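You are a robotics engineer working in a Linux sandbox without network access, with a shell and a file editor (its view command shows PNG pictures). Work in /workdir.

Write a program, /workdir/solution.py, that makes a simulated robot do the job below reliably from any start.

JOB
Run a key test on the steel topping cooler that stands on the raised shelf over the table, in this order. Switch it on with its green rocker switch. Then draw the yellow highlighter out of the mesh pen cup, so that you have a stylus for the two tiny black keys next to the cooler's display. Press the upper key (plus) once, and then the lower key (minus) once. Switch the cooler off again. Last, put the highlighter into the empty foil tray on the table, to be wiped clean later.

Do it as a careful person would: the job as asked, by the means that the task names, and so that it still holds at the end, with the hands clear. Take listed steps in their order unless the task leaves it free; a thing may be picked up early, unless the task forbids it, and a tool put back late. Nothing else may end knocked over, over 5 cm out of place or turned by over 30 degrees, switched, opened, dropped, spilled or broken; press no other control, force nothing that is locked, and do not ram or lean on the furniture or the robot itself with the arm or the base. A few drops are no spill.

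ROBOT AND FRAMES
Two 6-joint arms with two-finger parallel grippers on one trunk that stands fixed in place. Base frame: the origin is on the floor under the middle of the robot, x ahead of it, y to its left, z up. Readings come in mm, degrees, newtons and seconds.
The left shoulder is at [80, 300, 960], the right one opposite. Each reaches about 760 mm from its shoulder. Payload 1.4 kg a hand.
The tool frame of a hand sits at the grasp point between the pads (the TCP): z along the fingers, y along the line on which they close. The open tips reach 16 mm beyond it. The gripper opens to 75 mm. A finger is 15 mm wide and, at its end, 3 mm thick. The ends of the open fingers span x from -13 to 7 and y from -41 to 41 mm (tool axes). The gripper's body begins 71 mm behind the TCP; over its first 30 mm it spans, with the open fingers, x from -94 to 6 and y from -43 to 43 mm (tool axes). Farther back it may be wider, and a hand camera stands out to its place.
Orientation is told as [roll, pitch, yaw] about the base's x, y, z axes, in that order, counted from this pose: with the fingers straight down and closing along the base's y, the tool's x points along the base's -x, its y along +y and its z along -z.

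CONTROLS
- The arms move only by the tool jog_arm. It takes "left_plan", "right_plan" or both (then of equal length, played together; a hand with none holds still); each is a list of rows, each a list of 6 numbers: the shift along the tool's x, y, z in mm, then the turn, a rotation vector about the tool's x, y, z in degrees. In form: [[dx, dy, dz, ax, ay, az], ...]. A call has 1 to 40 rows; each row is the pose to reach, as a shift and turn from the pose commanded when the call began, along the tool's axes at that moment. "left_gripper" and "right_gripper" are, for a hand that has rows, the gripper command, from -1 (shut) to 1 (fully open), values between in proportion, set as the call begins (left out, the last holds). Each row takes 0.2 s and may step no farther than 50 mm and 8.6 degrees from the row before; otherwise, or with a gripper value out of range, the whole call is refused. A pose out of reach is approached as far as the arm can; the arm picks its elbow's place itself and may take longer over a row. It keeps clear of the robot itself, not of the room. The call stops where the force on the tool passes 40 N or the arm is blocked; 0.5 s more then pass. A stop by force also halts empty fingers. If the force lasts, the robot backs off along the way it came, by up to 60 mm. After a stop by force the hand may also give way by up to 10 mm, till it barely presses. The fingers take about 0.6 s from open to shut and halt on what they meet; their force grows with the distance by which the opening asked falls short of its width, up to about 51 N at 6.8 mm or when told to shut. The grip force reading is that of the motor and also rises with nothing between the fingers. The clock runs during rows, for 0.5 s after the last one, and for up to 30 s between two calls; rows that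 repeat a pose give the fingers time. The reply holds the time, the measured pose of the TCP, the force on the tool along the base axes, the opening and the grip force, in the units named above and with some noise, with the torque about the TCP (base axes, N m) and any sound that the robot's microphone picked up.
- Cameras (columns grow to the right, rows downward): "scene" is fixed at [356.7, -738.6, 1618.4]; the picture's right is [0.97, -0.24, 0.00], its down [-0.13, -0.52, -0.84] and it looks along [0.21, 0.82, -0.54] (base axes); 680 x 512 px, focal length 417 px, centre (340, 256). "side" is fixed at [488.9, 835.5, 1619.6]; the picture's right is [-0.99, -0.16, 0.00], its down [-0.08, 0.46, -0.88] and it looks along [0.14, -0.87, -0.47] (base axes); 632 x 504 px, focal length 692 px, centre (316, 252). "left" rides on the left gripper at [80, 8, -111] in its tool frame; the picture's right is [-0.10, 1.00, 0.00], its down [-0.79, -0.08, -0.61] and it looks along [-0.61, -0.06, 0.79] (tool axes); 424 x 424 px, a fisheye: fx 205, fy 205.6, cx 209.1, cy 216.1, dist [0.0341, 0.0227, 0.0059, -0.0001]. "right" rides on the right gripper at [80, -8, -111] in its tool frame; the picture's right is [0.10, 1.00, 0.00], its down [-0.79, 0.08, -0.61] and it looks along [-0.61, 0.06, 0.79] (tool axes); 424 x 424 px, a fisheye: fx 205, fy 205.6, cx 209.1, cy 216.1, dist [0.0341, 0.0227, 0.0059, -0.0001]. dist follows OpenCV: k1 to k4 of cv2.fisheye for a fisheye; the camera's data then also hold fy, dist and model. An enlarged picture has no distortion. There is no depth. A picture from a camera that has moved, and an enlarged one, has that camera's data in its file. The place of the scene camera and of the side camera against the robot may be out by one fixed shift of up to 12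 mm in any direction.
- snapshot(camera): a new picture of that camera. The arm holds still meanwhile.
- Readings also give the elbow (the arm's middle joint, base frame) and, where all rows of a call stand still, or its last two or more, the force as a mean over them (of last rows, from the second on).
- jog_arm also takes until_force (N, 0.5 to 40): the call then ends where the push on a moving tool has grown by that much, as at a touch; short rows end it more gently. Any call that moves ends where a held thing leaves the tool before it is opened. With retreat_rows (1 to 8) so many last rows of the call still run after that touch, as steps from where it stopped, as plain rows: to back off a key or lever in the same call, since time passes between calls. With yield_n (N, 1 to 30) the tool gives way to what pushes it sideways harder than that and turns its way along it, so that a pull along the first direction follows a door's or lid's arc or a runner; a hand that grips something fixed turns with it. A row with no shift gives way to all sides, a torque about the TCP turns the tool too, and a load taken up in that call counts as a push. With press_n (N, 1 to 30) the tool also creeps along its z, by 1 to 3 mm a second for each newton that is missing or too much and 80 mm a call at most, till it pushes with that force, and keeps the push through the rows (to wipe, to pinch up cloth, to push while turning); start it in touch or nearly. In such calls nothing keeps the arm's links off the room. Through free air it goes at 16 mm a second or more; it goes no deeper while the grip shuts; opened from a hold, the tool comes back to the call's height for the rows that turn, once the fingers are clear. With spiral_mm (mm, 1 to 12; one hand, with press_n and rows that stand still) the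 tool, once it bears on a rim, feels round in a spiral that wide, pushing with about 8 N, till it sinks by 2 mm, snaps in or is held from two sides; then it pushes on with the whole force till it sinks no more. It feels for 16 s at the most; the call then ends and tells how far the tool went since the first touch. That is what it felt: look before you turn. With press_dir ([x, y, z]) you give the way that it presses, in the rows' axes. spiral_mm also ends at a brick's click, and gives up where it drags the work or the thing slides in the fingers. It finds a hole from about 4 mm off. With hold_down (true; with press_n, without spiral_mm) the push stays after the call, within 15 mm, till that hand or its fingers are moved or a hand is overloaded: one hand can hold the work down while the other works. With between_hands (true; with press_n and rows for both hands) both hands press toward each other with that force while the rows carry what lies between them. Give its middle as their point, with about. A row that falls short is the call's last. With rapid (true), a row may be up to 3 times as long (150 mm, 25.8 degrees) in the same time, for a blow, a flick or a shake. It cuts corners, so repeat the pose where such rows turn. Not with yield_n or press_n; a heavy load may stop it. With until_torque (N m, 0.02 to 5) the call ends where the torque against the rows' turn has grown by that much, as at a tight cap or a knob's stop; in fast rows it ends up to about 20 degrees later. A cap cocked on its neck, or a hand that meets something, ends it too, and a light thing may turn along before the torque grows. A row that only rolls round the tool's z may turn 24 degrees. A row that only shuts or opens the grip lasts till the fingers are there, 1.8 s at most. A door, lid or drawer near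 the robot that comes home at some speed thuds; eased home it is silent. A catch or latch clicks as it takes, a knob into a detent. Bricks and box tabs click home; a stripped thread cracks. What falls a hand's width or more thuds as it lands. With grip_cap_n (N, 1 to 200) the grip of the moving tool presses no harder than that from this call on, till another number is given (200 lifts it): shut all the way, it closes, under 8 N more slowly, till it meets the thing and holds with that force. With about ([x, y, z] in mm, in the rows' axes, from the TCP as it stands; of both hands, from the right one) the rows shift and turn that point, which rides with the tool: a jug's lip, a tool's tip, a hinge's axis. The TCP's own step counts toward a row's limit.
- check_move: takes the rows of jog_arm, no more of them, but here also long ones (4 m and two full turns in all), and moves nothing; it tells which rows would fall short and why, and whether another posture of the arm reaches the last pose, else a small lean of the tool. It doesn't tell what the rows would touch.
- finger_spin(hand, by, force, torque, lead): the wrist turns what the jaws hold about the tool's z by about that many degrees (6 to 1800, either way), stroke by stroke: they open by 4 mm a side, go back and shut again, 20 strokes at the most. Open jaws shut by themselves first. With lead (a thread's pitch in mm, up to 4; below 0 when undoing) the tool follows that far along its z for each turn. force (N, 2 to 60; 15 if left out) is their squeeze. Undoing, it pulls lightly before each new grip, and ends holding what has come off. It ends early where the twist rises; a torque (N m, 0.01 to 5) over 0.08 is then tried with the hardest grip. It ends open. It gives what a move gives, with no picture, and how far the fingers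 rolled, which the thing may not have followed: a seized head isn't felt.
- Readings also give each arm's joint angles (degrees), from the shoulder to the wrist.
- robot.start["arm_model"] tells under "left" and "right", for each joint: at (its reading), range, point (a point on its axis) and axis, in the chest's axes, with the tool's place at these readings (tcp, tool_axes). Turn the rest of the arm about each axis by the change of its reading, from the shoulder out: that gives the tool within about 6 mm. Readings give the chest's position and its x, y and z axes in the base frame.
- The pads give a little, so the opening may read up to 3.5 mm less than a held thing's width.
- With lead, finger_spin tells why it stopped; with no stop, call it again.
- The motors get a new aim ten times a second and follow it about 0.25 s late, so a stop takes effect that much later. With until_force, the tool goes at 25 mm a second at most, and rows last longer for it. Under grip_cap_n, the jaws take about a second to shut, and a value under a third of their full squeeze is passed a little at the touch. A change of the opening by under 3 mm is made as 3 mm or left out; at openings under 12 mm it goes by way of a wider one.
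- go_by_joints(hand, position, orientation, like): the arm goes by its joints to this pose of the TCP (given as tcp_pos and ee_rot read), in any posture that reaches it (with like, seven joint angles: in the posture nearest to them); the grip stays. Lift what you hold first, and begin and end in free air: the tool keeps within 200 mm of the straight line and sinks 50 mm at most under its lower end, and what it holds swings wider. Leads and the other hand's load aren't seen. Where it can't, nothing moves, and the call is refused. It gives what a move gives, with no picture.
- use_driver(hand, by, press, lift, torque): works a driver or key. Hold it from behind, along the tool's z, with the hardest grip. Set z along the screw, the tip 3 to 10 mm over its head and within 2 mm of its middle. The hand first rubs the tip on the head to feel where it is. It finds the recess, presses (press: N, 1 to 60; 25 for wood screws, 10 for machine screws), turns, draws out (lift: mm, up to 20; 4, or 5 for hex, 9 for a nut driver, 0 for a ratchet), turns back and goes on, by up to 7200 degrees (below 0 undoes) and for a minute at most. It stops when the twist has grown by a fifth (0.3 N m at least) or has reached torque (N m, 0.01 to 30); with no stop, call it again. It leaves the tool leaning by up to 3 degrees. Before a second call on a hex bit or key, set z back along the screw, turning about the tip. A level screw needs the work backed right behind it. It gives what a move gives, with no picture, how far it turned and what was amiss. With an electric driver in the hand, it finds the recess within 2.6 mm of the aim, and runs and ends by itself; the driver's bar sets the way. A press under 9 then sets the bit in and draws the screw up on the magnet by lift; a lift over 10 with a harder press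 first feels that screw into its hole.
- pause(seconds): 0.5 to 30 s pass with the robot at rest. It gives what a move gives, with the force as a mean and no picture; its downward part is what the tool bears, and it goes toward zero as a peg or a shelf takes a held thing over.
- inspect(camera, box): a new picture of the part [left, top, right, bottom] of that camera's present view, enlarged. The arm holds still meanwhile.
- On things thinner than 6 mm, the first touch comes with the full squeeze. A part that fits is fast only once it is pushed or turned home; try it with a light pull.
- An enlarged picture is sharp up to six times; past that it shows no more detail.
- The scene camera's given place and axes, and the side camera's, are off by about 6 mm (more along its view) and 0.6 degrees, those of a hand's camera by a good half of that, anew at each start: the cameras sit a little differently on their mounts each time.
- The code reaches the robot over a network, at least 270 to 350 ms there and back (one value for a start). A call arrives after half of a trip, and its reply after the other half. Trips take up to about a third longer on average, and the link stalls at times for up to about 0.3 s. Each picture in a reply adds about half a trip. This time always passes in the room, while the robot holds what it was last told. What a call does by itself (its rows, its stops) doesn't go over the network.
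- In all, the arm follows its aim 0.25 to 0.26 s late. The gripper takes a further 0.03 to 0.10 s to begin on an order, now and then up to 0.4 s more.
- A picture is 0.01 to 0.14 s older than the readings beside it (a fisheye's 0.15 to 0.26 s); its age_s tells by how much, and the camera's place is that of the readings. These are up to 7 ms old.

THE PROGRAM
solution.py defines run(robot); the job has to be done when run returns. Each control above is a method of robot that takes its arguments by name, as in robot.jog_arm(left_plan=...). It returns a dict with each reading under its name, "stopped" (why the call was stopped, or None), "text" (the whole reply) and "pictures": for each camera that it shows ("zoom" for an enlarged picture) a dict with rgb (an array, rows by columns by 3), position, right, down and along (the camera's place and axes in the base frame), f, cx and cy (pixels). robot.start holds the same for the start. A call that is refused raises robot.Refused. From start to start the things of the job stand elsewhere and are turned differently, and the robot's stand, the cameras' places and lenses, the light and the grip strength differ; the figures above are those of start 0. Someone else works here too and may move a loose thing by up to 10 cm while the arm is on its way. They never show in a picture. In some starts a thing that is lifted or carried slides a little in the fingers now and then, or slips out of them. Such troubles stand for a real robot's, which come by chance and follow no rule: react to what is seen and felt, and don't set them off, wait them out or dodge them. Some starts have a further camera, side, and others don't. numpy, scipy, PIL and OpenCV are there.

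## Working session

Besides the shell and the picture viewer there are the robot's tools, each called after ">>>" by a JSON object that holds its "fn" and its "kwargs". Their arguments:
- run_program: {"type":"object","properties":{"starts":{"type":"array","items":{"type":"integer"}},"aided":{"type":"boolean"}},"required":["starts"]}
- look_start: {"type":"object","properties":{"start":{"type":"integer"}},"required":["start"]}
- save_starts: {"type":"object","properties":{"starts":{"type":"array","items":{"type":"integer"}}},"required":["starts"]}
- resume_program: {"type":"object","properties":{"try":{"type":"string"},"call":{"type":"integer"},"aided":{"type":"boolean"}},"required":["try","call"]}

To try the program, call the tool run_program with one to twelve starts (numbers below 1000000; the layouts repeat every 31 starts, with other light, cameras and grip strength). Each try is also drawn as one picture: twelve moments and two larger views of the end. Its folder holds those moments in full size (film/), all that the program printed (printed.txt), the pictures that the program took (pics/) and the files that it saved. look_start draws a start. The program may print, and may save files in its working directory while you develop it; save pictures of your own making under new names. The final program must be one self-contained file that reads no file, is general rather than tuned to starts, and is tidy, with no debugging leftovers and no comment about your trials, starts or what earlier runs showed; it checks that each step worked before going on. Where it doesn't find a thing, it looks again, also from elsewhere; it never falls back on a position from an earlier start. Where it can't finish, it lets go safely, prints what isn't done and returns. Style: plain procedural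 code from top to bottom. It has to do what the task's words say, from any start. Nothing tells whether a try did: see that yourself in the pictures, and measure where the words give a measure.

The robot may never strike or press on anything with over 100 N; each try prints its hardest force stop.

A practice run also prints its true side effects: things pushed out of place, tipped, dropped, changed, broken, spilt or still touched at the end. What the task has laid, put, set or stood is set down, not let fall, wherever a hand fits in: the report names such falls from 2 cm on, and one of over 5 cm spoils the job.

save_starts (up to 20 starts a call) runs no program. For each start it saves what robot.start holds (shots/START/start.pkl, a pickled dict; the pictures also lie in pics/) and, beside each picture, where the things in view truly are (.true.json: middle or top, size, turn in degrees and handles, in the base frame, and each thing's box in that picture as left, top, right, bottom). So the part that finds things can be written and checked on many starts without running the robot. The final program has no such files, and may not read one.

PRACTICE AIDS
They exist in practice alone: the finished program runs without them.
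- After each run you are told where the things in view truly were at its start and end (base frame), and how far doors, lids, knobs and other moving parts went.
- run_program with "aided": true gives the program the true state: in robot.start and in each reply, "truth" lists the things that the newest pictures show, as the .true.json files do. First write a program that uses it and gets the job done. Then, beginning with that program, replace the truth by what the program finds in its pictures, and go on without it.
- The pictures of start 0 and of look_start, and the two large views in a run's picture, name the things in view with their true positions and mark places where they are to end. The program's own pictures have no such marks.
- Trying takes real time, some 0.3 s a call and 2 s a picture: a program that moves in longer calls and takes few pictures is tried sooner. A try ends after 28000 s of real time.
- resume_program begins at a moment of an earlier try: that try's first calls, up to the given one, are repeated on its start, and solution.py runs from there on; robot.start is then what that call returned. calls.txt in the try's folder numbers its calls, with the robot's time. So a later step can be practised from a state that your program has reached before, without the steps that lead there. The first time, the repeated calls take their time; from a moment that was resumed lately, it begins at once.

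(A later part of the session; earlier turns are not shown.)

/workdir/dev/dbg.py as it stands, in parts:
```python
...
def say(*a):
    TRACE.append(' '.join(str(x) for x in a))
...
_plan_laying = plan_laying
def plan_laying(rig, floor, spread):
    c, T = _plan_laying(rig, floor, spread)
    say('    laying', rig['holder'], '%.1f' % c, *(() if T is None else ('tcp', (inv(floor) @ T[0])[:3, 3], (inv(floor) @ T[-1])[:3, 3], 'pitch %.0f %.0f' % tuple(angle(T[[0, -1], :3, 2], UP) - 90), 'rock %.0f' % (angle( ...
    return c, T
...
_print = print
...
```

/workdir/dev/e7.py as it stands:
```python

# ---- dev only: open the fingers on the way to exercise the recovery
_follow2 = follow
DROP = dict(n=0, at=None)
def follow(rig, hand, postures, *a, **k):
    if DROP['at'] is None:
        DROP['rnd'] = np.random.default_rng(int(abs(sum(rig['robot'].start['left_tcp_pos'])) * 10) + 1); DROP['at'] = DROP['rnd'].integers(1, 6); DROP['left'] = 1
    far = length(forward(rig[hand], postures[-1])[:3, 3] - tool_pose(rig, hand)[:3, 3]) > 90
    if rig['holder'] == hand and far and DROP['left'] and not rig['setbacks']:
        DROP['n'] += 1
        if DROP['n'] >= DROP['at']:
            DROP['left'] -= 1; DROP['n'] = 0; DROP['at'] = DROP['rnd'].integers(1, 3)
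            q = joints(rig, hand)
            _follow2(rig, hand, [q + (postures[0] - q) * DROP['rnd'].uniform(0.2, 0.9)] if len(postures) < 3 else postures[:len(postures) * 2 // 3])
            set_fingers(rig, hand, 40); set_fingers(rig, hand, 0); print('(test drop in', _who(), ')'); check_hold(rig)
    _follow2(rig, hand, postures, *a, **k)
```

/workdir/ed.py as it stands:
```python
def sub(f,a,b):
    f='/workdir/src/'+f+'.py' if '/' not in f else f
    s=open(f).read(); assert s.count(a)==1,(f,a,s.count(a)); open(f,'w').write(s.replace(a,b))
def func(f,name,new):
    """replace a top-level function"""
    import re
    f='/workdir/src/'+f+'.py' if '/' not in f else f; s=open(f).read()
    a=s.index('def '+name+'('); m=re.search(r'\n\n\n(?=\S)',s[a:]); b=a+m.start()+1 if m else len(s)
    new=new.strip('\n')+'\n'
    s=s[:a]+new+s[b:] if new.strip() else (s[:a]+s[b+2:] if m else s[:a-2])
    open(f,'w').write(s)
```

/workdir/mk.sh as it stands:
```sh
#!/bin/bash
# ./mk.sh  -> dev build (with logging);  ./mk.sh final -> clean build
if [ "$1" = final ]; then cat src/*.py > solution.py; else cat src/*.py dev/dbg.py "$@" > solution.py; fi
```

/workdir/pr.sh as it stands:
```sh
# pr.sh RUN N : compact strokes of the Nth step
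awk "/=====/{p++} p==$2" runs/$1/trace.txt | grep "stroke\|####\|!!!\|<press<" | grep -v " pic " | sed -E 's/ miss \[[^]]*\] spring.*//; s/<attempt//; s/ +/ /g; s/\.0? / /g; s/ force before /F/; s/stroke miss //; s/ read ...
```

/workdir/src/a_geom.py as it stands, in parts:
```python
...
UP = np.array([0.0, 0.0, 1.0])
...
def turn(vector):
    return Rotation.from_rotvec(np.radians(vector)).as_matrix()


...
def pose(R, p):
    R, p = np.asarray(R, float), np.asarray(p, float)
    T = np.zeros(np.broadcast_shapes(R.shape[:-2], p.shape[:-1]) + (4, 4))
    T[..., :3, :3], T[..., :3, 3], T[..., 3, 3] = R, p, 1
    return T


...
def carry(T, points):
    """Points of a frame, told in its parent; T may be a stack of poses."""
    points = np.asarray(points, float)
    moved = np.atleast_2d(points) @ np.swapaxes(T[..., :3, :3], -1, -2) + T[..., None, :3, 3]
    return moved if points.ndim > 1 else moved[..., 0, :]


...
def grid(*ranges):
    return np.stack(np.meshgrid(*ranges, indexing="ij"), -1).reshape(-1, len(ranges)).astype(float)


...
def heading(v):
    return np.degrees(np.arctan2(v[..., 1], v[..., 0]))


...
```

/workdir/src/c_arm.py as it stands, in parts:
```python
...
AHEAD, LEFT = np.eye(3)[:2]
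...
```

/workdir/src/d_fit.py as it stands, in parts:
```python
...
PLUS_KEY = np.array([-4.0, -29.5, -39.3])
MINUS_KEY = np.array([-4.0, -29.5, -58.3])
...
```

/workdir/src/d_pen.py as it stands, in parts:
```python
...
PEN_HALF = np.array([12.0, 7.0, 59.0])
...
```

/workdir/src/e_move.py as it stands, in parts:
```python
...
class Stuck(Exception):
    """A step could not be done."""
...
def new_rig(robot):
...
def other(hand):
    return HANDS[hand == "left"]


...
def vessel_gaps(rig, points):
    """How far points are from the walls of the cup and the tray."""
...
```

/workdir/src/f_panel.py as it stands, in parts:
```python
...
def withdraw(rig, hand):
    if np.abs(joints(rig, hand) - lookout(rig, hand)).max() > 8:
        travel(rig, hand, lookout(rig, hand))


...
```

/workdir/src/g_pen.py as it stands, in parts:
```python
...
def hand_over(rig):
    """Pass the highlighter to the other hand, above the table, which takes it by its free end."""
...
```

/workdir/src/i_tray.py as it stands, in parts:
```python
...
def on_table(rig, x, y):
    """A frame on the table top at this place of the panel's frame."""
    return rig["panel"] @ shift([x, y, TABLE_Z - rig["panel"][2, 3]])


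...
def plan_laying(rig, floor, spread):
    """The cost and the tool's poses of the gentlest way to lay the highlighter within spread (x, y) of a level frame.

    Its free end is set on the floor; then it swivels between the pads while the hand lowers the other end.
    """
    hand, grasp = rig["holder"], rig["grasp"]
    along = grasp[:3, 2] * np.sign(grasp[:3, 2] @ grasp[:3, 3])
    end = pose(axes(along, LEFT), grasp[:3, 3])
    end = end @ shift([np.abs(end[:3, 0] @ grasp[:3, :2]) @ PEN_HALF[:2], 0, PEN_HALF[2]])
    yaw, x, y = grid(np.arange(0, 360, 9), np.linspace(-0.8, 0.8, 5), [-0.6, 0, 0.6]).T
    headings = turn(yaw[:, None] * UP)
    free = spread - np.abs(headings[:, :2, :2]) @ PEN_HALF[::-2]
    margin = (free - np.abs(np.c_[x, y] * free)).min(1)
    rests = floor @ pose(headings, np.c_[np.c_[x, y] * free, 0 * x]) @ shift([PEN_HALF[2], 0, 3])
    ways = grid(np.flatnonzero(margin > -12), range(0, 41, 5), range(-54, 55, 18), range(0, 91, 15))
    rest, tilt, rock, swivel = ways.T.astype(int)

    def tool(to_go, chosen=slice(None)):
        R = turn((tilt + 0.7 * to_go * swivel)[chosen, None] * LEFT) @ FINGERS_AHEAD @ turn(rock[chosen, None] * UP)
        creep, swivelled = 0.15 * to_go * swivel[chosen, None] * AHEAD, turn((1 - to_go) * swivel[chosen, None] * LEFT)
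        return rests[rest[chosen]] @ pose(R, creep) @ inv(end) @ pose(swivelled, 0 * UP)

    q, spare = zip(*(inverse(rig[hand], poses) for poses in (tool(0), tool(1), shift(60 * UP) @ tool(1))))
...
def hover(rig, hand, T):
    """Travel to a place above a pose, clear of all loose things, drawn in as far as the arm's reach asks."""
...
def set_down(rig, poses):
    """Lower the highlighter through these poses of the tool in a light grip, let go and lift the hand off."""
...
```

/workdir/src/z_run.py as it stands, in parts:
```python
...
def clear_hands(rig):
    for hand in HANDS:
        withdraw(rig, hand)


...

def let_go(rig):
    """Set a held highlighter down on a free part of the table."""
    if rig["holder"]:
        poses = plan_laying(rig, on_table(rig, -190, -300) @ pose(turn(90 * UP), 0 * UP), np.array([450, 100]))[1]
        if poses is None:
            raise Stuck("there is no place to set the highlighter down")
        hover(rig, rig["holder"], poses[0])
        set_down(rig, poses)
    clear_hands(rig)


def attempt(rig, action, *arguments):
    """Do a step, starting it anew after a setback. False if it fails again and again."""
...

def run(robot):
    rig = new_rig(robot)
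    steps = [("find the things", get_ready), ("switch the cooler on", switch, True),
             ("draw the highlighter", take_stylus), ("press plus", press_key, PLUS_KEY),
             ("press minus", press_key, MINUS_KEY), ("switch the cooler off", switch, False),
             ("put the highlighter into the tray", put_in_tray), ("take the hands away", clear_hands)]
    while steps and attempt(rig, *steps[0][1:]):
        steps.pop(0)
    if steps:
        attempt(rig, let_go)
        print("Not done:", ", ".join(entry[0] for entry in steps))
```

```bash
cd /workdir && python3 - <<'E'
from ed import *
sub('i_tray','def plan_laying(rig, floor, spread):','def plan_laying(rig, floor, spread, keep_off=-np.inf):')
sub('i_tray','''while the hand lowers the other end.
''','''while the hand lowers the other end.
    It comes to lie at least keep_off mm from the walls of the cup and the tray.
''')
sub('i_tray','''    ways = grid(np.flatnonzero(margin > -12), range''','''    clear = vessel_gaps(rig, carry(rests, np.linspace(0 * AHEAD, -2 * PEN_HALF[2] * AHEAD, 7))).min(-1) > keep_off
    ways = grid(np.flatnonzero(clear & (margin > -12)), range''')
func('z_run','let_go','''def let_go(rig):
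    """Set the highlighter, if it is still held, down on a free part of the table, and take the hands away."""
    if rig["holder"]:
        withdraw(rig, other(rig["holder"]))
        poses = plan_laying(rig, on_table(rig, -190, -300) @ pose(turn(90 * UP), 0 * UP), np.array([450, 100]), 55)[1]
        if poses is None:
            raise Stuck("there is no place to set the highlighter down")
        hover(rig, rig["holder"], poses[0])
        set_down(rig, poses)
    clear_hands(rig)
''')
func('z_run','run','''def run(robot):
    rig = new_rig(robot)
    steps = [("find the things", get_ready),
             ("switch the cooler on", switch, True),
             ("draw the highlighter", take_stylus),
             ("press plus", press_key, PLUS_KEY),
             ("press minus", press_key, MINUS_KEY),
             ("switch the cooler off", switch, False),
             ("put the highlighter into the tray", put_in_tray)]
    while steps and attempt(rig, *steps[0][1:]):
        steps.pop(0)
    undone = [entry[0] for entry in steps]
    if not attempt(rig, let_go):
        undone.append("let go and take the hands away")
    if undone:
        print("Not done:", ", ".join(undone))
''')
E
sed -i 's/^def plan_laying(rig, floor, spread):/def plan_laying(rig, floor, spread, *a):/; s/_plan_laying(rig, floor, spread)$/_plan_laying(rig, floor, spread, *a)/' dev/dbg.py; grep -n "plan_laying" dev/dbg.py; tail -50 src/z_run.py | head -32
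cat > dev/e9.py <<'E'


def press_key(rig, key):
    if not rig["setbacks"] and abs(heading(rig["panel"][:3, 0])) < 20: hand_over(rig)
    rig["setbacks"] = 0
    raise Stuck("forced")
def print(*a, **k):
    say('#####', *a)
    if 'forced' not in str(a): _print(*a, **k)
E
./mk.sh dev/e9.py
```

```text
55:_plan_laying = plan_laying
56:def plan_laying(rig, floor, spread, *a):
57:    c, T = _plan_laying(rig, floor, spread, *a)
    """After a setback, draw each hand back from what it is near, and take the empty ones out of the way."""
    for hand in sorted(HANDS, key=lambda hand: hand == rig["holder"]):
        if gaps(rig, hand, joints(rig, hand)).min() < 30:
            glide(rig, hand, tool_pose(rig, hand) @ shift(-60 * UP))
        if hand != rig["holder"]:
            withdraw(rig, hand)


def let_go(rig):
    """Set the highlighter, if it is still held, down on a free part of the table, and take the hands away."""
    if rig["holder"]:
        withdraw(rig, other(rig["holder"]))
        poses = plan_laying(rig, on_table(rig, -190, -300) @ pose(turn(90 * UP), 0 * UP), np.array([450, 100]), 55)[1]
        if poses is None:
            raise Stuck("there is no place to set the highlighter down")
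        hover(rig, rig["holder"], poses[0])
        set_down(rig, poses)
    clear_hands(rig)


def attempt(rig, action, *arguments):
    """Do a step, starting it anew after a setback. False if it fails again and again."""
    rig["heard"] = ""
    for rig["setbacks"] in range(8):
        try:
            if rig["setbacks"]:
                back_off(rig)
            action(rig, *arguments)
            return True
        except (Stuck, ValueError, rig["robot"].Refused) as trouble:
            print("Setback:", trouble)
    return False
```

>>> {"fn": "run_program", "kwargs": {"starts": [6,7,8], "aided": true}}

```text
start 6: the program ran to its end; ended at 222 s after 119 calls; force stops 0; side effects: none; picture: runs/027_start6/film.png
truly, at the start (base frame, mm): topping cooler power switch middle [781.0, 438.0, 1250.0], turned to -7.0 degrees (shut -7.0, open 7.0); highlighter middle [594.0, 137.0, 914.0], turned 3.0 degrees; topping cooler warmer key middle [779.0, 408.0, 1210.0], slid to -0.0 (shut 0.0, open 2.0); topping cooler colder key middle [779.0, 408.0, 1191.0], slid to -0.0 (shut 0.0, open 2.0); foil tray middle [631.0, -89.0, 871.0], turned -11.0 degrees; mesh pen cup middle [607.0, 139.0, 899.0], turned 3.0 degrees; tray sealer power switch middle [773.0, -488.0, 891.0], turned to -7.0 degrees (shut -7.0, open 7.0)
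truly, at the end (base frame, mm): topping cooler power switch middle [781.0, 438.0, 1250.0], turned to 7.0 degrees (shut -7.0, open 7.0); highlighter middle [633.0, -214.0, 862.0], turned 174.0 degrees; topping cooler warmer key middle [779.0, 408.0, 1210.0], slid to -0.0 (shut 0.0, open 2.0); topping cooler colder key middle [779.0, 408.0, 1191.0], slid to -0.0 (shut 0.0, open 2.0); foil tray middle [631.0, -89.0, 871.0], turned -11.0 degrees; mesh pen cup middle [605.0, 139.0, 899.0], turned 3.0 degrees; pan divider bar middle [758.0, 468.0, 1115.0], turned 4.0 degrees
truly, parts that move: topping cooler power switch turns from -7 (shut) to 7 (open) degrees: -7 at the start, -7 to 7 on the way, 7 at the end; topping cooler warmer key slides from 0 (shut) to 2 (open) mm: -0 at the start, -0 to -0 on the way, -0 at the end; topping cooler colder key slides from 0 (shut) to 2 (open) mm: -0 at the start, -0 to -0 on the way, -0 at the end; tray sealer power switch turns from -7 (shut) to 7 (open) degrees: -7 at the start, -7 to -7 on the way, -7 at the end; desk fan speed dial turns from 0 (shut) to 180 (open) degrees: 0 at the start, 0 to 0 on the way, 0 at the end; tape roll turns from 0 (shut) to 360 (open) degrees: -0 at the start, -0 to -0 on the way, -0 at the end; tray sealer head turns from 0 (shut) to 62 (open) degrees: -0 at the start, -0 to -0 on the way, -0 at the end
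Not done: press plus, press minus, switch the cooler off, put the highlighter into the tray

start 7: the program ran to its end; ended at 169 s after 90 calls; force stops 0; side effects: none; picture: runs/027_start7/film.png
truly, at the start (base frame, mm): topping cooler power switch middle [463.0, 673.0, 1250.0], turned to -7.0 degrees (shut -7.0, open 7.0); highlighter middle [485.0, 319.0, 914.0], turned 38.0 degrees; topping cooler warmer key middle [479.0, 647.0, 1210.0], slid to -0.0 (shut 0.0, open 2.0); topping cooler colder key middle [479.0, 647.0, 1191.0], slid to -0.0 (shut 0.0, open 2.0); foil tray middle [662.0, 157.0, 871.0], turned -146.0 degrees; mesh pen cup middle [494.0, 329.0, 899.0], turned 38.0 degrees
truly, at the end (base frame, mm): topping cooler power switch middle [463.0, 673.0, 1250.0], turned to 7.0 degrees (shut -7.0, open 7.0); highlighter middle [695.0, 41.0, 862.0], turned -159.0 degrees; topping cooler warmer key middle [479.0, 647.0, 1210.0], slid to -0.0 (shut 0.0, open 2.0); topping cooler colder key middle [479.0, 647.0, 1191.0], slid to -0.0 (shut 0.0, open 2.0); foil tray middle [662.0, 157.0, 871.0], turned -146.0 degrees; mesh pen cup middle [494.0, 329.0, 899.0], turned 38.0 degrees; pan divider bar middle [427.0, 684.0, 1115.0], turned 39.0 degrees; spice shaker middle [594.0, 625.0, 1415.0], turned -14.0 degrees
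truly, parts that move: topping cooler power switch turns from -7 (shut) to 7 (open) degrees: -7 at the start, -7 to 7 on the way, 7 at the end; topping cooler warmer key slides from 0 (shut) to 2 (open) mm: -0 at the start, -0 to -0 on the way, -0 at the end; topping cooler colder key slides from 0 (shut) to 2 (open) mm: -0 at the start, -0 to -0 on the way, -0 at the end; desk fan speed dial turns from 0 (shut) to 180 (open) degrees: 0 at the start, 0 to 0 on the way, 0 at the end; tape roll turns from 0 (shut) to 360 (open) degrees: -0 at the start, -0 to -0 on the way, -0 at the end; tray sealer power switch turns from -7 (shut) to 7 (open) degrees: -7 at the start, -7 to -7 on the way, -7 at the end
Not done: press plus, press minus, switch the cooler off, put the highlighter into the tray

start 8: the program ran to its end; ended at 225 s after 125 calls; force stops 0; side effects: none; picture: runs/027_start8/film.png
truly, at the start (base frame, mm): topping cooler power switch middle [760.0, 215.0, 1250.0], turned to -7.0 degrees (shut -7.0, open 7.0); highlighter middle [563.0, -79.0, 914.0], turned 1.0 degrees; topping cooler warmer key middle [758.0, 185.0, 1210.0], slid to -0.0 (shut 0.0, open 2.0); topping cooler colder key middle [758.0, 185.0, 1191.0], slid to -0.0 (shut 0.0, open 2.0); foil tray middle [617.0, -252.0, 871.0], turned -135.0 degrees; mesh pen cup middle [576.0, -77.0, 899.0], turned 1.0 degrees; pan divider bar middle [738.0, 246.0, 1115.0], turned 2.0 degrees
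truly, at the end (base frame, mm): topping cooler power switch middle [760.0, 215.0, 1250.0], turned to 6.9 degrees (shut -7.0, open 7.0); highlighter middle [578.0, 79.0, 862.0], turned -152.0 degrees; topping cooler warmer key middle [758.0, 185.0, 1210.0], slid to -0.0 (shut 0.0, open 2.0); topping cooler colder key middle [758.0, 185.0, 1191.0], slid to -0.0 (shut 0.0, open 2.0); foil tray middle [617.0, -252.0, 871.0], turned -135.0 degrees; pan divider bar middle [738.0, 246.0, 1115.0], turned 2.0 degrees; mesh pen cup middle [576.0, -77.0, 899.0], turned 1.0 degrees; pan divider bar middle [733.0, 566.0, 1115.0], turned 1.0 degrees
truly, parts that move: topping cooler power switch turns from -7 (shut) to 7 (open) degrees: -7 at the start, -7 to 7 on the way, 6.9 at the end; topping cooler warmer key slides from 0 (shut) to 2 (open) mm: -0 at the start, -0 to -0 on the way, -0 at the end; topping cooler colder key slides from 0 (shut) to 2 (open) mm: -0 at the start, -0 to -0 on the way, -0 at the end; desk fan speed dial turns from 0 (shut) to 180 (open) degrees: 0 at the start, 0 to 0 on the way, 0 at the end; tape roll turns from 0 (shut) to 360 (open) degrees: -0 at the start, -0 to -0 on the way, -0 at the end
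Not done: press plus, press minus, switch the cooler off, put the highlighter into the tray
```

```bash
cd /workdir && ./mk.sh dev/e7.py; cp -r src bak/src027
```

```text
(no output)
```

>>> {"fn": "run_program", "kwargs": {"starts": [24,4,12,16,25,27], "aided": true}}

```text
start 24: the program ran to its end; ended at 456 s after 268 calls; force stops 0; side effects: none; picture: runs/028_start24/film.png
truly, at the start (base frame, mm): topping cooler power switch middle [446.0, 729.0, 1250.0], turned to -7.0 degrees (shut -7.0, open 7.0); highlighter middle [469.0, 376.0, 914.0], turned 38.0 degrees; topping cooler warmer key middle [462.0, 704.0, 1210.0], slid to -0.0 (shut 0.0, open 2.0); topping cooler colder key middle [462.0, 704.0, 1191.0], slid to -0.0 (shut 0.0, open 2.0); foil tray middle [574.0, 263.0, 871.0], turned -151.0 degrees; mesh pen cup middle [478.0, 385.0, 899.0], turned 38.0 degrees
truly, at the end (base frame, mm): topping cooler power switch middle [446.0, 729.0, 1250.0], turned to -7.0 degrees (shut -7.0, open 7.0); highlighter middle [572.0, 257.0, 866.0], turned -134.0 degrees; topping cooler warmer key middle [462.0, 704.0, 1210.0], slid to -0.0 (shut 0.0, open 2.0); topping cooler colder key middle [462.0, 704.0, 1191.0], slid to -0.0 (shut 0.0, open 2.0); foil tray middle [587.0, 267.0, 871.0], turned -153.0 degrees; mesh pen cup middle [478.0, 383.0, 899.0], turned 39.0 degrees; pan divider bar middle [410.0, 741.0, 1115.0], turned 39.0 degrees
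truly, parts that move: topping cooler power switch turns from -7 (shut) to 7 (open) degrees: -7 at the start, -7 to 7 on the way, -7 at the end; topping cooler warmer key slides from 0 (shut) to 2 (open) mm: -0 at the start, -0 to 2 on the way, -0 at the end; topping cooler colder key slides from 0 (shut) to 2 (open) mm: -0 at the start, -0 to 2 on the way, -0 at the end; desk fan speed dial turns from 0 (shut) to 180 (open) degrees: 0 at the start, 0 to 0 on the way, 0 at the end; tape roll turns from 0 (shut) to 360 (open) degrees: -0 at the start, -0 to -0 on the way, -0 at the end; tray sealer power switch turns from -7 (shut) to 7 (open) degrees: -7 at the start, -7 to -7 on the way, -7 at the end; tray sealer head turns from 0 (shut) to 62 (open) degrees: -0 at the start, -0 to -0 on the way, -0 at the end
(test drop in travel<press<press_key<attempt )
Setback: the highlighter slipped out of the fingers
Setback: the highlighter has moved
Setback: the highlighter has moved

start 4: the program ran to its end; ended at 303 s after 187 calls; force stops 0; side effects: none; picture: runs/028_start4/film.png
truly, at the start (base frame, mm): topping cooler power switch middle [403.0, 762.0, 1250.0], turned to -7.0 degrees (shut -7.0, open 7.0); highlighter middle [443.0, 411.0, 914.0], turned 41.0 degrees; topping cooler warmer key middle [421.0, 738.0, 1210.0], slid to -0.0 (shut 0.0, open 2.0); topping cooler colder key middle [421.0, 738.0, 1191.0], slid to -0.0 (shut 0.0, open 2.0); foil tray middle [699.0, 296.0, 871.0], turned 138.0 degrees; mesh pen cup middle [451.0, 420.0, 899.0], turned 41.0 degrees
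truly, at the end (base frame, mm): topping cooler power switch middle [403.0, 762.0, 1250.0], turned to -7.0 degrees (shut -7.0, open 7.0); highlighter middle [681.0, 281.0, 866.0], turned -141.0 degrees; topping cooler warmer key middle [421.0, 738.0, 1210.0], slid to -0.0 (shut 0.0, open 2.0); topping cooler colder key middle [421.0, 738.0, 1191.0], slid to -0.0 (shut 0.0, open 2.0); foil tray middle [703.0, 291.0, 871.0], turned 138.0 degrees; mesh pen cup middle [450.0, 420.0, 899.0], turned 39.0 degrees
truly, parts that move: topping cooler power switch turns from -7 (shut) to 7 (open) degrees: -7 at the start, -7 to 7 on the way, -7 at the end; topping cooler warmer key slides from 0 (shut) to 2 (open) mm: -0 at the start, -0 to 2 on the way, -0 at the end; topping cooler colder key slides from 0 (shut) to 2 (open) mm: -0 at the start, -0 to 2 on the way, -0 at the end; desk fan speed dial turns from 0 (shut) to 180 (open) degrees: 0 at the start, 0 to 0 on the way, 0 at the end; tape roll turns from 0 (shut) to 360 (open) degrees: -0 at the start, -0 to -0 on the way, -0 at the end; tray sealer head turns from 0 (shut) to 62 (open) degrees: -0 at the start, -0 to -0 on the way, -0 at the end; tray sealer power switch turns from -7 (shut) to 7 (open) degrees: -7 at the start, -7 to -7 on the way, -7 at the end
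(test drop in glide<pick_up<take_stylus<attempt )
Setback: the highlighter slipped out of the fingers

start 12: the program ran to its end; ended at 505 s after 296 calls; force stops 0; side effects: pen cup was pushed out of place; picture: runs/028_start12/film.png
truly, at the start (base frame, mm): topping cooler power switch middle [756.0, 280.0, 1250.0], turned to -7.0 degrees (shut -7.0, open 7.0); highlighter middle [564.0, -18.0, 914.0], turned 2.0 degrees; topping cooler warmer key middle [754.0, 250.0, 1210.0], slid to -0.0 (shut 0.0, open 2.0); topping cooler colder key middle [754.0, 250.0, 1191.0], slid to -0.0 (shut 0.0, open 2.0); foil tray middle [601.0, -242.0, 871.0], turned 50.0 degrees; mesh pen cup middle [577.0, -15.0, 899.0], turned 2.0 degrees; pan divider bar middle [734.0, 310.0, 1115.0], turned 2.0 degrees
truly, at the end (base frame, mm): topping cooler power switch middle [756.0, 280.0, 1250.0], turned to -7.0 degrees (shut -7.0, open 7.0); highlighter middle [638.0, 12.0, 907.0], turned -71.0 degrees; topping cooler warmer key middle [754.0, 250.0, 1210.0], slid to -0.0 (shut 0.0, open 2.0); topping cooler colder key middle [754.0, 250.0, 1191.0], slid to -0.0 (shut 0.0, open 2.0); foil tray middle [601.0, -242.0, 871.0], turned 50.0 degrees; pan divider bar middle [734.0, 310.0, 1115.0], turned 2.0 degrees
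truly, parts that move: topping cooler power switch turns from -7 (shut) to 7 (open) degrees: -7 at the start, -7 to 7 on the way, -7 at the end; topping cooler warmer key slides from 0 (shut) to 2 (open) mm: -0 at the start, -0 to 2 on the way, -0 at the end; topping cooler colder key slides from 0 (shut) to 2 (open) mm: -0 at the start, -0 to 2 on the way, -0 at the end; tape roll turns from 0 (shut) to 360 (open) degrees: -0 at the start, -0 to -0 on the way, -0 at the end; tray sealer power switch turns from -7 (shut) to 7 (open) degrees: -7 at the start, -7 to -7 on the way, -7 at the end
(test drop in travel<hand_over<put_in_tray<attempt )
Setback: the highlighter slipped out of the fingers
Setback: the fingers missed the highlighter
Setback: no grasp reaches the highlighter
Setback: the fingers missed the highlighter
Setback: no grasp reaches the highlighter
Setback: no grasp reaches the highlighter
Setback: no grasp reaches the highlighter
Setback: no grasp reaches the highlighter
Not done: put the highlighter into the tray

start 16: the program ran to its end; ended at 900 s after 479 calls; force stops 0; side effects: none; picture: runs/028_start16/film.png
truly, at the start (base frame, mm): topping cooler power switch middle [783.0, 376.0, 1250.0], turned to -7.0 degrees (shut -7.0, open 7.0); highlighter middle [564.0, 97.0, 914.0], turned -3.0 degrees; topping cooler colder key middle [778.0, 346.0, 1191.0], slid to -0.0 (shut 0.0, open 2.0); foil tray middle [530.0, -204.0, 871.0], turned -109.0 degrees; mesh pen cup middle [577.0, 99.0, 899.0], turned -3.0 degrees; tray sealer power switch middle [674.0, -543.0, 891.0], turned to -7.0 degrees (shut -7.0, open 7.0); pan divider bar middle [764.0, 408.0, 1115.0], turned -3.0 degrees
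truly, at the end (base frame, mm): topping cooler power switch middle [783.0, 376.0, 1250.0], turned to -7.0 degrees (shut -7.0, open 7.0); topping cooler warmer key middle [778.0, 346.0, 1210.0], slid to -0.0 (shut 0.0, open 2.0); topping cooler colder key middle [778.0, 346.0, 1191.0], slid to -0.0 (shut 0.0, open 2.0); foil tray middle [530.0, -204.0, 871.0], turned -109.0 degrees; pan divider bar middle [764.0, 408.0, 1115.0], turned -3.0 degrees; mesh pen cup middle [576.0, 98.0, 899.0], turned -4.0 degrees
truly, parts that move: topping cooler power switch turns from -7 (shut) to 7 (open) degrees: -7 at the start, -7 to 7 on the way, -7 at the end; topping cooler colder key slides from 0 (shut) to 2 (open) mm: -0 at the start, -0 to 2 on the way, -0 at the end; tray sealer power switch turns from -7 (shut) to 7 (open) degrees: -7 at the start, -7 to -7 on the way, -7 at the end; topping cooler warmer key slides from 0 (shut) to 2 (open) mm: -0 at the start, -0 to 2 on the way, -0 at the end; desk fan speed dial turns from 0 (shut) to 180 (open) degrees: 0 at the start, 0 to 0 on the way, 0 at the end; tape roll turns from 0 (shut) to 360 (open) degrees: -0 at the start, -0 to -0 on the way, -0 at the end
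(test drop in travel<aim_camera<look_at_tray<put_in_tray )
Setback: the highlighter slipped out of the fingers
Setback: the highlighter was not found
Setback: the highlighter was not found
Setback: the highlighter was not found
Setback: the highlighter was not found
Setback: the highlighter was not found
Setback: the highlighter was not found
Setback: the highlighter was not found
Not done: put the highlighter into the tray

start 25: the program ran to its end; ended at 651 s after 268 calls; force stops 0; side effects: none; picture: runs/028_start25/film.png
truly, at the start (base frame, mm): topping cooler power switch middle [700.0, -439.0, 1250.0], turned to -7.0 degrees (shut -7.0, open 7.0); highlighter middle [346.0, -463.0, 914.0], turned -51.0 degrees; topping cooler warmer key middle [675.0, -456.0, 1210.0], slid to -0.0 (shut 0.0, open 2.0); topping cooler colder key middle [675.0, -456.0, 1191.0], slid to -0.0 (shut 0.0, open 2.0); foil tray middle [132.0, -623.0, 871.0], turned 11.0 degrees; mesh pen cup middle [356.0, -472.0, 899.0], turned -51.0 degrees; pan divider bar middle [711.0, -404.0, 1115.0], turned -51.0 degrees; power adaptor middle [606.0, -676.0, 865.0], turned -36.0 degrees; pail lid middle [458.0, -423.0, 458.0], turned -129.0 degrees
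truly, at the end (base frame, mm): topping cooler power switch middle [700.0, -439.0, 1250.0], turned to 7.0 degrees (shut -7.0, open 7.0); highlighter middle [102.0, -182.0, 53.0], turned 138.0 degrees; topping cooler warmer key middle [675.0, -456.0, 1210.0], slid to -0.0 (shut 0.0, open 2.0); topping cooler colder key middle [675.0, -456.0, 1191.0], slid to -0.0 (shut 0.0, open 2.0); foil tray middle [132.0, -623.0, 871.0], turned 11.0 degrees; pan divider bar middle [711.0, -404.0, 1115.0], turned -51.0 degrees; mesh pen cup middle [356.0, -471.0, 899.0], turned -51.0 degrees; spice shaker middle [652.0, -571.0, 1415.0], turned -103.0 degrees
truly, parts that move: topping cooler power switch turns from -7 (shut) to 7 (open) degrees: -7 at the start, -7 to 7 on the way, 7 at the end; topping cooler warmer key slides from 0 (shut) to 2 (open) mm: -0 at the start, -0 to -0 on the way, -0 at the end; topping cooler colder key slides from 0 (shut) to 2 (open) mm: -0 at the start, -0 to -0 on the way, -0 at the end; desk fan speed dial turns from 0 (shut) to 180 (open) degrees: 0 at the start, 0 to 0 on the way, 0 at the end; tape roll turns from 0 (shut) to 360 (open) degrees: -0 at the start, -0 to -0 on the way, -0 at the end
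(test drop in travel<press<press_key<attempt )
Setback: the highlighter slipped out of the fingers
Setback: the highlighter was not found
Setback: the highlighter was not found
Setback: the highlighter was not found
Setback: the highlighter was not found
Setback: the highlighter was not found
Setback: the highlighter was not found
Setback: the highlighter was not found
Not done: press plus, press minus, switch the cooler off, put the highlighter into the tray

start 27: the program ran to its end; ended at 1088 s after 927 calls; force stops 0; side effects: none; picture: runs/028_start27/film.png
truly, at the start (base frame, mm): topping cooler power switch middle [473.0, 654.0, 1250.0], turned to -7.0 degrees (shut -7.0, open 7.0); highlighter middle [498.0, 300.0, 914.0], turned 39.0 degrees; topping cooler warmer key middle [490.0, 628.0, 1210.0], slid to -0.0 (shut 0.0, open 2.0); topping cooler colder key middle [490.0, 628.0, 1191.0], slid to -0.0 (shut 0.0, open 2.0); foil tray middle [660.0, 223.0, 871.0], turned -56.0 degrees; mesh pen cup middle [507.0, 310.0, 899.0], turned 39.0 degrees
truly, at the end (base frame, mm): topping cooler power switch middle [473.0, 654.0, 1250.0], turned to 6.9 degrees (shut -7.0, open 7.0); highlighter middle [700.0, 31.0, 857.0], turned 84.0 degrees; topping cooler warmer key middle [490.0, 628.0, 1210.0], slid to -0.0 (shut 0.0, open 2.0); topping cooler colder key middle [490.0, 628.0, 1191.0], slid to -0.0 (shut 0.0, open 2.0); foil tray middle [660.0, 223.0, 871.0], turned -56.0 degrees; mesh pen cup middle [522.0, 306.0, 899.0], turned 56.0 degrees; pan divider bar middle [437.0, 665.0, 1115.0], turned 39.0 degrees; spice shaker middle [605.0, 606.0, 1415.0], turned -13.0 degrees
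truly, parts that move: topping cooler power switch turns from -7 (shut) to 7 (open) degrees: -7 at the start, -7 to 7 on the way, 6.9 at the end; topping cooler warmer key slides from 0 (shut) to 2 (open) mm: -0 at the start, -0 to 1.4 on the way, -0 at the end; topping cooler colder key slides from 0 (shut) to 2 (open) mm: -0 at the start, -0 to 2 on the way, -0 at the end; desk fan speed dial turns from 0 (shut) to 180 (open) degrees: 0 at the start, 0 to 0 on the way, 0 at the end; tape roll turns from 0 (shut) to 360 (open) degrees: -0 at the start, -0 to -0 on the way, -0 at the end; tray sealer power switch turns from -7 (shut) to 7 (open) degrees: -7 at the start, -7 to -7 on the way, -7 at the end; tray sealer head turns from 0 (shut) to 62 (open) degrees: -0 at the start, -0 to -0 on the way, -0 at the end
(test drop in glide<pick_up<take_stylus<attempt )
Setback: the highlighter slipped out of the fingers
Setback: the fingers missed the highlighter
Setback: the rocker didn't flip
Setback: the rocker didn't flip
Setback: the rocker didn't flip
Setback: the rocker didn't flip
Setback: the rocker didn't flip
Setback: the rocker didn't flip
Setback: the rocker didn't flip
Setback: the rocker didn't flip
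Not done: switch the cooler off, put the highlighter into the tray
```

```bash
cd /workdir; awk "/=====/{p++} p==3" runs/028_start27/trace.txt | sed -E 's/ miss \[[^]]*\] spring.*//; s/ +/ /g' | cut -c1-150 | tail -62; bash pr.sh 028_start27 6 | head -12 | cut -c1-600
```

```text
 fingers left 0 -> 0.0
##### (test drop in glide<pick_up<take_stylus<attempt )
##### Setback: the highlighter slipped out of the fingers
 [153s] left follow<travel<withdraw<back_off q [ -0. -35. 118. 17. 90. 0.]
 pic 43 scene find_pen<take_stylus<attempt
 pic 44 scene find_pen<take_stylus<attempt
 fit_pen 1 [-2.9 -0.2 -2.1 3.6 -1.8 2.9] 33.3 0.59 [510.6 326.3 912.8] tilt 16
 fit_pen 1 [ 0.1 0.4 -6. 1.5 -1.3 -0.1] 3.3 1.00 [505.8 335.7 899.3] tilt 37
 fit_pen 1 [ 2.6 1.8 0.1 -0. -3.5 -0. ] 6.1 1.00 [465.9 417.7 858.8] tilt 90
 fingers left 75 -> 75.1
 [159s] left follow<travel<aim_camera<pick_up q [ -9. 21. 69. 63. 72. -32.]
 pic 45 left sight_pen<pick_up<take_stylus<attempt
 [163s] left follow<travel<aim_camera<pick_up q [ 1. 23. 67. 64. 109. 33.]
 pic 46 left sight_pen<pick_up<take_stylus<attempt
 fit_pen 2 [ 0.6 -3.6 -1.8 3.9 -8.9 -4.7] 57.7 0.43 [494.3 331.7 912.1] tilt 9
 fit_pen 2 [ 6.5 -0.2 4.9 -22.4 11.4 25.5] 37.7 0.96 [497.5 333.1 907.9] tilt 12
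 fit_pen 2 [ 21.8 44.3 -13. -0. -15.5 -0.1] 130.4 0.26 [504.4 350.2 943.3] tilt 90
 [166s] left follow<travel<pick_up<take_stylus q [-7. 4. 91. 39. 97. 23.]
 fingers left 32.0 -> 32.6
 [170s] left follow<glide<close_on_pen<pick_up q [ -3. -5. 115. 24. 99. 26.]
 pic 47 left sight_pen<view_pen<close_on_pen<pick_up
 fit_pen 3 [-0.6 1.9 2.3 -0.1 0.1 2.6] 22.3 0.95 [498.7 332.1 910.5] tilt 12
 [173s] left follow<glide<close_on_pen<pick_up q [ -3. 1. 113. 21. 101. 28.]
 pic 48 left sight_pen<view_pen<close_on_pen<pick_up
 fit_pen 3 [ 0.7 -0.8 0.2 -0.2 0.1 1.1] 19.0 0.95 [497.7 332.5 910.5] tilt 12
 [176s] left follow<glide<close_on_pen<pick_up q [ -4. 7. 112. 16. 101. 28.]
 pic 49 left sight_pen<view_pen<close_on_pen<pick_up
 fit_pen 3 [-0.5 -1.4 -0.6 0. -0. 0.5] 23.5 0.95 [497.4 333.9 909.6] tilt 12
 fingers left 0 -> 17.3
 fingers left 32.0 -> 32.6
##### Setback: the fingers missed the highlighter
 [182s] left follow<glide<back_off<attempt q [ -2. -4. 114. 25. 103. 30.]
 [185s] left follow<travel<withdraw<back_off q [ -0. -35. 118. 17. 90. 0.]
 pic 50 scene find_pen<take_stylus<attempt
 pic 51 scene find_pen<take_stylus<attempt
 fit_pen 1 [-2.2 -2.6 1.9 2.6 2. 3. ] 25.2 0.73 [525.6 314. 916.5] tilt 19
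 fit_pen 1 [-0.1 -0.9 -1.8 -2.8 2.4 0. ] 2.3 1.00 [518.4 329.1 902. ] tilt 32
 fit_pen 1 [ 0.3 1.4 0.5 0. -1.3 0. ] 7.8 1.00 [481.4 403.3 858.4] tilt 90
 fingers left 75 -> 75.1
 [191s] left follow<travel<aim_camera<pick_up q [ -7. 23. 67. 61. 76. -23.]
 pic 52 left sight_pen<pick_up<take_stylus<attempt
 [194s] left follow<travel<aim_camera<pick_up q [ 1. 24. 65. 62. 105. 25.]
 pic 53 left sight_pen<pick_up<take_stylus<attempt
 fit_pen 2 [ 5.8 -2.7 -4.4 1.7 -2.2 -1.9] 63.1 0.44 [510.1 323.4 908.1] tilt 15
 fit_pen 2 [ 2.8 -4.3 5.5 -15. 8.7 18.1] 26.1 0.91 [512.3 323.8 906. ] tilt 20
 fit_pen 2 [ 2.3 31.7 42.8 -19.4 -7.6 -28.2] 158.8 0.27 [530.8 320.6 923.4] tilt 48
 [199s] left follow<travel<pick_up<take_stylus q [-25. 14. 88. 43. 25. -52.]
 fingers left 42.0 -> 42.2
 [204s] left follow<glide<close_on_pen<pick_up q [-31. 18. 102. 37. 22. -65.]
 pic 54 left sight_pen<view_pen<close_on_pen<pick_up
 fit_pen 3 [ 5.4 1.3 5. -0. 0.1 2.7] 29.1 0.91 [507.9 320.7 911.2] tilt 20
 [207s] left follow<glide<close_on_pen<pick_up q [-27. 14. 110. 21. 25. -51.]
 pic 55 left sight_pen<view_pen<close_on_pen<pick_up
 fit_pen 3 [ 1.5 0.9 -0.1 0.2 -0.1 1.1] 33.8 0.87 [507.4 319. 911.5] tilt 20
 [210s] left follow<glide<close_on_pen<pick_up q [-22. 16. 113. 7. 29. -40.]
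 pic 56 left sight_pen<view_pen<close_on_pen<pick_up
 fit_pen 3 [-0.4 -0.2 0.1 -0. 0.1 0.6] 34.1 0.91 [507.6 319.4 911.6] tilt 20
 fingers left 0 -> 23.1
 [216s] left follow<glide<pick_up<take_stylus q [-24. 10. 93. 35. 27. -44.]
 pic 57 left sight_pen<view_pen<measure_grasp
 fit_pen 1 [-0.1 1.3 -0.1 -2.2 -0. 0. ] 2.2 0.99 [ 498.3 331.9 1020. ] tilt 18
 grasp [34.7 0.1 32.9] slant -127.7 ends [-12.1 0.1 -3.1] [81.4 0.1 69. ] w 23.1 slid 3.8
 follow<travel q [-43 -22 136 -59 86 3.]; follow<glide q [-43 -14 130 -61 87 2.]; [12.1 -1.5 4.3]F0 r-3.7 q130; [10.7 -1.6 4.8]F-1.2 r-3.1 q130; [10.9 -1.2 0.5]F-0.4 r-3.2 q130; [ 9.3 -0.9 2.1]F0.6 r-3.4 q129; [ 8.1 -0.4 2.3]F1.1 r-3.1 q129; [7.3 0.3 0.7]F1.3 r-3.2 q129; [6.3 0.3 0.2]F2 r-3.4 q128; [ 4.5 1.1 -0.3]F1.4 r-2.8 q128; [2.2 0.9 1.7]F1.3 r-3.6 q128; [ 1 0.8 -0.1]F1.1 r-2 q127; [-0.5 -0.4 -1.2]F0.6 r-5.7 q127; [-0.8 -0.4 -2.4]F2.9 r-8.3 q127; [-1 -0.4 -4.3]F5.3 r-9.4 q127; follow<glide q [-42 -13 131 -64 87 2.]; [10.9 0.1 4 ]F0 r-3 q131; [10.9 0.1 3.1]F1.1 r-2.5 q131; [9.7 0.1 2.2]F0.
```

```bash
cd /workdir && bash pr.sh 028_start27 6 | cut -c600-1500 | head -1; awk "/=====/{p++} p==7" runs/028_start12/trace.txt | sed -E 's/ miss \[[^]]*\] spring.*//; s/ +/ /g; s/follow<//; s/<put_in_tray.*t//' | cut -c1-120 | grep -v "^ *laying" | head -58
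```

```text
.7 r-4.1 q130; [ 7.6 -0 3.7]F0.1 r-2.9 q130; [7.4 0 0.6]F-0.2 r-2.9 q130; [ 6.1 -0 -0.4]F-0.2 r-2.8 q130; [ 5.1 -0.1 -1.5]F0.9 r-3.9 q129; [ 3 -0.3 0.2]F1.5 r-2.8 q129; [ 1.7 -0.3 1.7]F3.1 r-3.9 q129; [ 0.4 -0.4 0.1]F2.4 r-3.8 q128; [-0.8 -0.3 -0.9]F2.8 r-5.7 q128; [-0.9 -0.2 -2.2]F5.2 r-7 q128; follow<glide q [-42 -13 132 -66 88 2.]; [14 2.1 -0.1]F0 r-6.3 q132; [12.5 1.8 1.4]F0.5 r-3.2 q131; [11.3 1.7 1.7]F1.5 r-2.5 q131; [10.5 1.7 -1.1]F0.9 r-4.2 q131; [7.8 0.4 0 ]F-0.5 r-3.2 q130; [5.8 0.2 1.8]F-0.1 r-2.3 q130; [5.1 0.2 0.8]F0.9 r-2.8 q130; [ 3.7 0.1 -1.2]F0.1 r-3.2 q129; [2 0 0.1]F1 r-4.1 q129; [ 0 -0 0.4]F0.8 r-2.4 q129; [-0.7 -0.1 -2.9]F0 r-5.9 q128; [-0.8 -0.2 -3.6]F3.2 r-7.9 q128; follow<glide q [-42 -12 132 -68 88 2.]; [10.4 0.4 2 ]F0 r-2.6 q132; follow<glide q [-43 -23 139 -64 87 3.];##### Setback: the rocker didn't flip; follow<travel q [-43 -21 137 -63 86 3.]; follow<glide q [
===== put_in_tray
 fingers right 50 -> 50.0
 [250s] left travel<hand_over<put_in_tray q [ 18. 17. 105. -31. 77. 86.]
!!! [252s] left ['heard: thud'] None set_fingers<travel<hand_over
 fingers left 40 -> 40.1
 fingers left 0 -> 0.0
##### (test drop in travel<hand_over )
##### Setback: the highlighter slipped out of the fingers
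 [258s] left travel<withdraw<back_off q [ -0. -35. 118. 17. 90. 0.]
 pic 80 scene find_tray
 tray [ 600.9 -243.3 47.1] moved [ -60.5 -136.8 45. ] 0.70
 pic 81 scene sight_tray<find_tray
 tray [ 601. -245.4 48.6] moved [-1.5 -1.5 1.5] 0.86
 [264s] right travel<aim_camera<look_at_tray q [ 15. 24. 72. 49. 110. 26.]
 pic 82 right sight_tray<look_at_tray<lies_in_tray<put_in_tray
 tray [ 595.2 -240.6 50.1] moved [-0.2 7.5 1.5] 0.51
 pic 83 right lies_in_tray
 [268s] right travel<withdraw<clear_hands q [ 0. -35. 118. 17. 90. 0.]
 pic 84 scene find_pen
 pic 85 scene find_pen
 fit_pen 1 [-1. 0.2 0.4 -2.5 -0.4 -0.3] 0.9 1.00 [574.2 -12.5 904.5] tilt 33
 fit_pen 1 [ 0.3 -1.1 0.2 -0.5 9.9 -0. ] 16.5 0.80 [568.9 -20.6 914.1] tilt 27
 fit_pen 1 [ 0.2 1.1 -1. -16. -1.1 -2.8] 16.5 1.00 [587. 32. 878.6] tilt 52
 fingers right 75 -> 75.0
 [275s] right travel<aim_camera<pick_up q [ 39. 40. 49. 51. 120. 31.]
 pic 86 right sight_pen<pick_up
 [280s] right travel<aim_camera<pick_up q [ 21. 37. 54. 49. 61. -30.]
 pic 87 right sight_pen<pick_up
 fit_pen 2 [-2.5 -1.5 4.4 -2.8 -0.3 -1.2] 20.5 0.85 [569. -14. 906.7] tilt 32
 fit_pen 2 [ 2. -1.6 -3. -2. 13.8 -6.4] 73.5 0.46 [561.6 -19.9 910.6] tilt 31
 fit_pen 2 [ -1.8 15.8 -15.6 0.3 -14.4 -0.2] 72.5 0.59 [587.2 4.7 914.8] tilt 90
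 [284s] right travel<pick_up<put_in_tray q [ 38. 41. 38. 69. 100. -74.]
 fingers right 32.0 -> 31.7
 [288s] right glide<close_on_pen<pick_up q [ 38. 34. 65. 51. 100. -73.]
 pic 88 right sight_pen<view_pen<close_on_pen<pick_up
 fit_pen 3 [ 1.1 -1.4 -0.1 0.1 0.2 -1.1] 24.1 0.87 [568.3 -15.4 905.9] tilt 32
 [291s] right glide<close_on_pen<pick_up q [ 37. 37. 65. 47. 99. -73.]
 pic 89 right sight_pen<view_pen<close_on_pen<pick_up
 fit_pen 3 [ 1.9 0.3 -2. -0.2 0.1 0.5] 23.8 0.87 [570.1 -16.7 904.3] tilt 32
 [295s] right glide<close_on_pen<pick_up q [ 36. 42. 64. 44. 99. -74.]
 pic 90 right sight_pen<view_pen<close_on_pen<pick_up
 fit_pen 3 [ 2.4 8.7 -2.9 0.3 -0. 2. ] 55.3 0.76 [579.2 -16.2 906.5] tilt 32
 [297s] right glide<close_on_pen<pick_up q [ 36. 43. 61. 45. 98. -77.]
 pic 91 right sight_pen<view_pen<close_on_pen<pick_up
 fit_pen 3 [ 0.8 5.4 -1.1 -0.1 -0. 0.6] 80.8 0.69 [584.3 -15.2 908.4] tilt 32
 [299s] right glide<close_on_pen<pick_up q [ 36. 45. 58. 46. 98. -77.]
 pic 92 right sight_pen<view_pen<close_on_pen<pick_up
 fit_pen 3 [ 0.1 5.6 -2.3 -0.2 0.1 0.5] 119.6 0.68 [589.9 -13.3 909.5] tilt 32
 fingers right 0 -> 24.1
 fingers right 32.0 -> 31.9
##### Setback: the fingers missed the highlighter
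 [310s] right glide<back_off<attempt q [ 37. 37. 59. 52. 99. -77.]
 [315s] right travel<withdraw<back_off q [ 0. -35. 118. 17. 90. 0.]
 pic 93 scene find_tray
 tray [ 600.9 -243.3 47.1] moved [ -60.5 -136.8 45. ] 0.71
 pic 94 scene sight_tray<find_tray
 tray [ 601. -245.4 48.6] moved [-1.5 -1.5 1.5] 0.85
 [321s] right travel<aim_camera<look_at_tray q [ -2. 22. 75. 47. 70. -25.]
```

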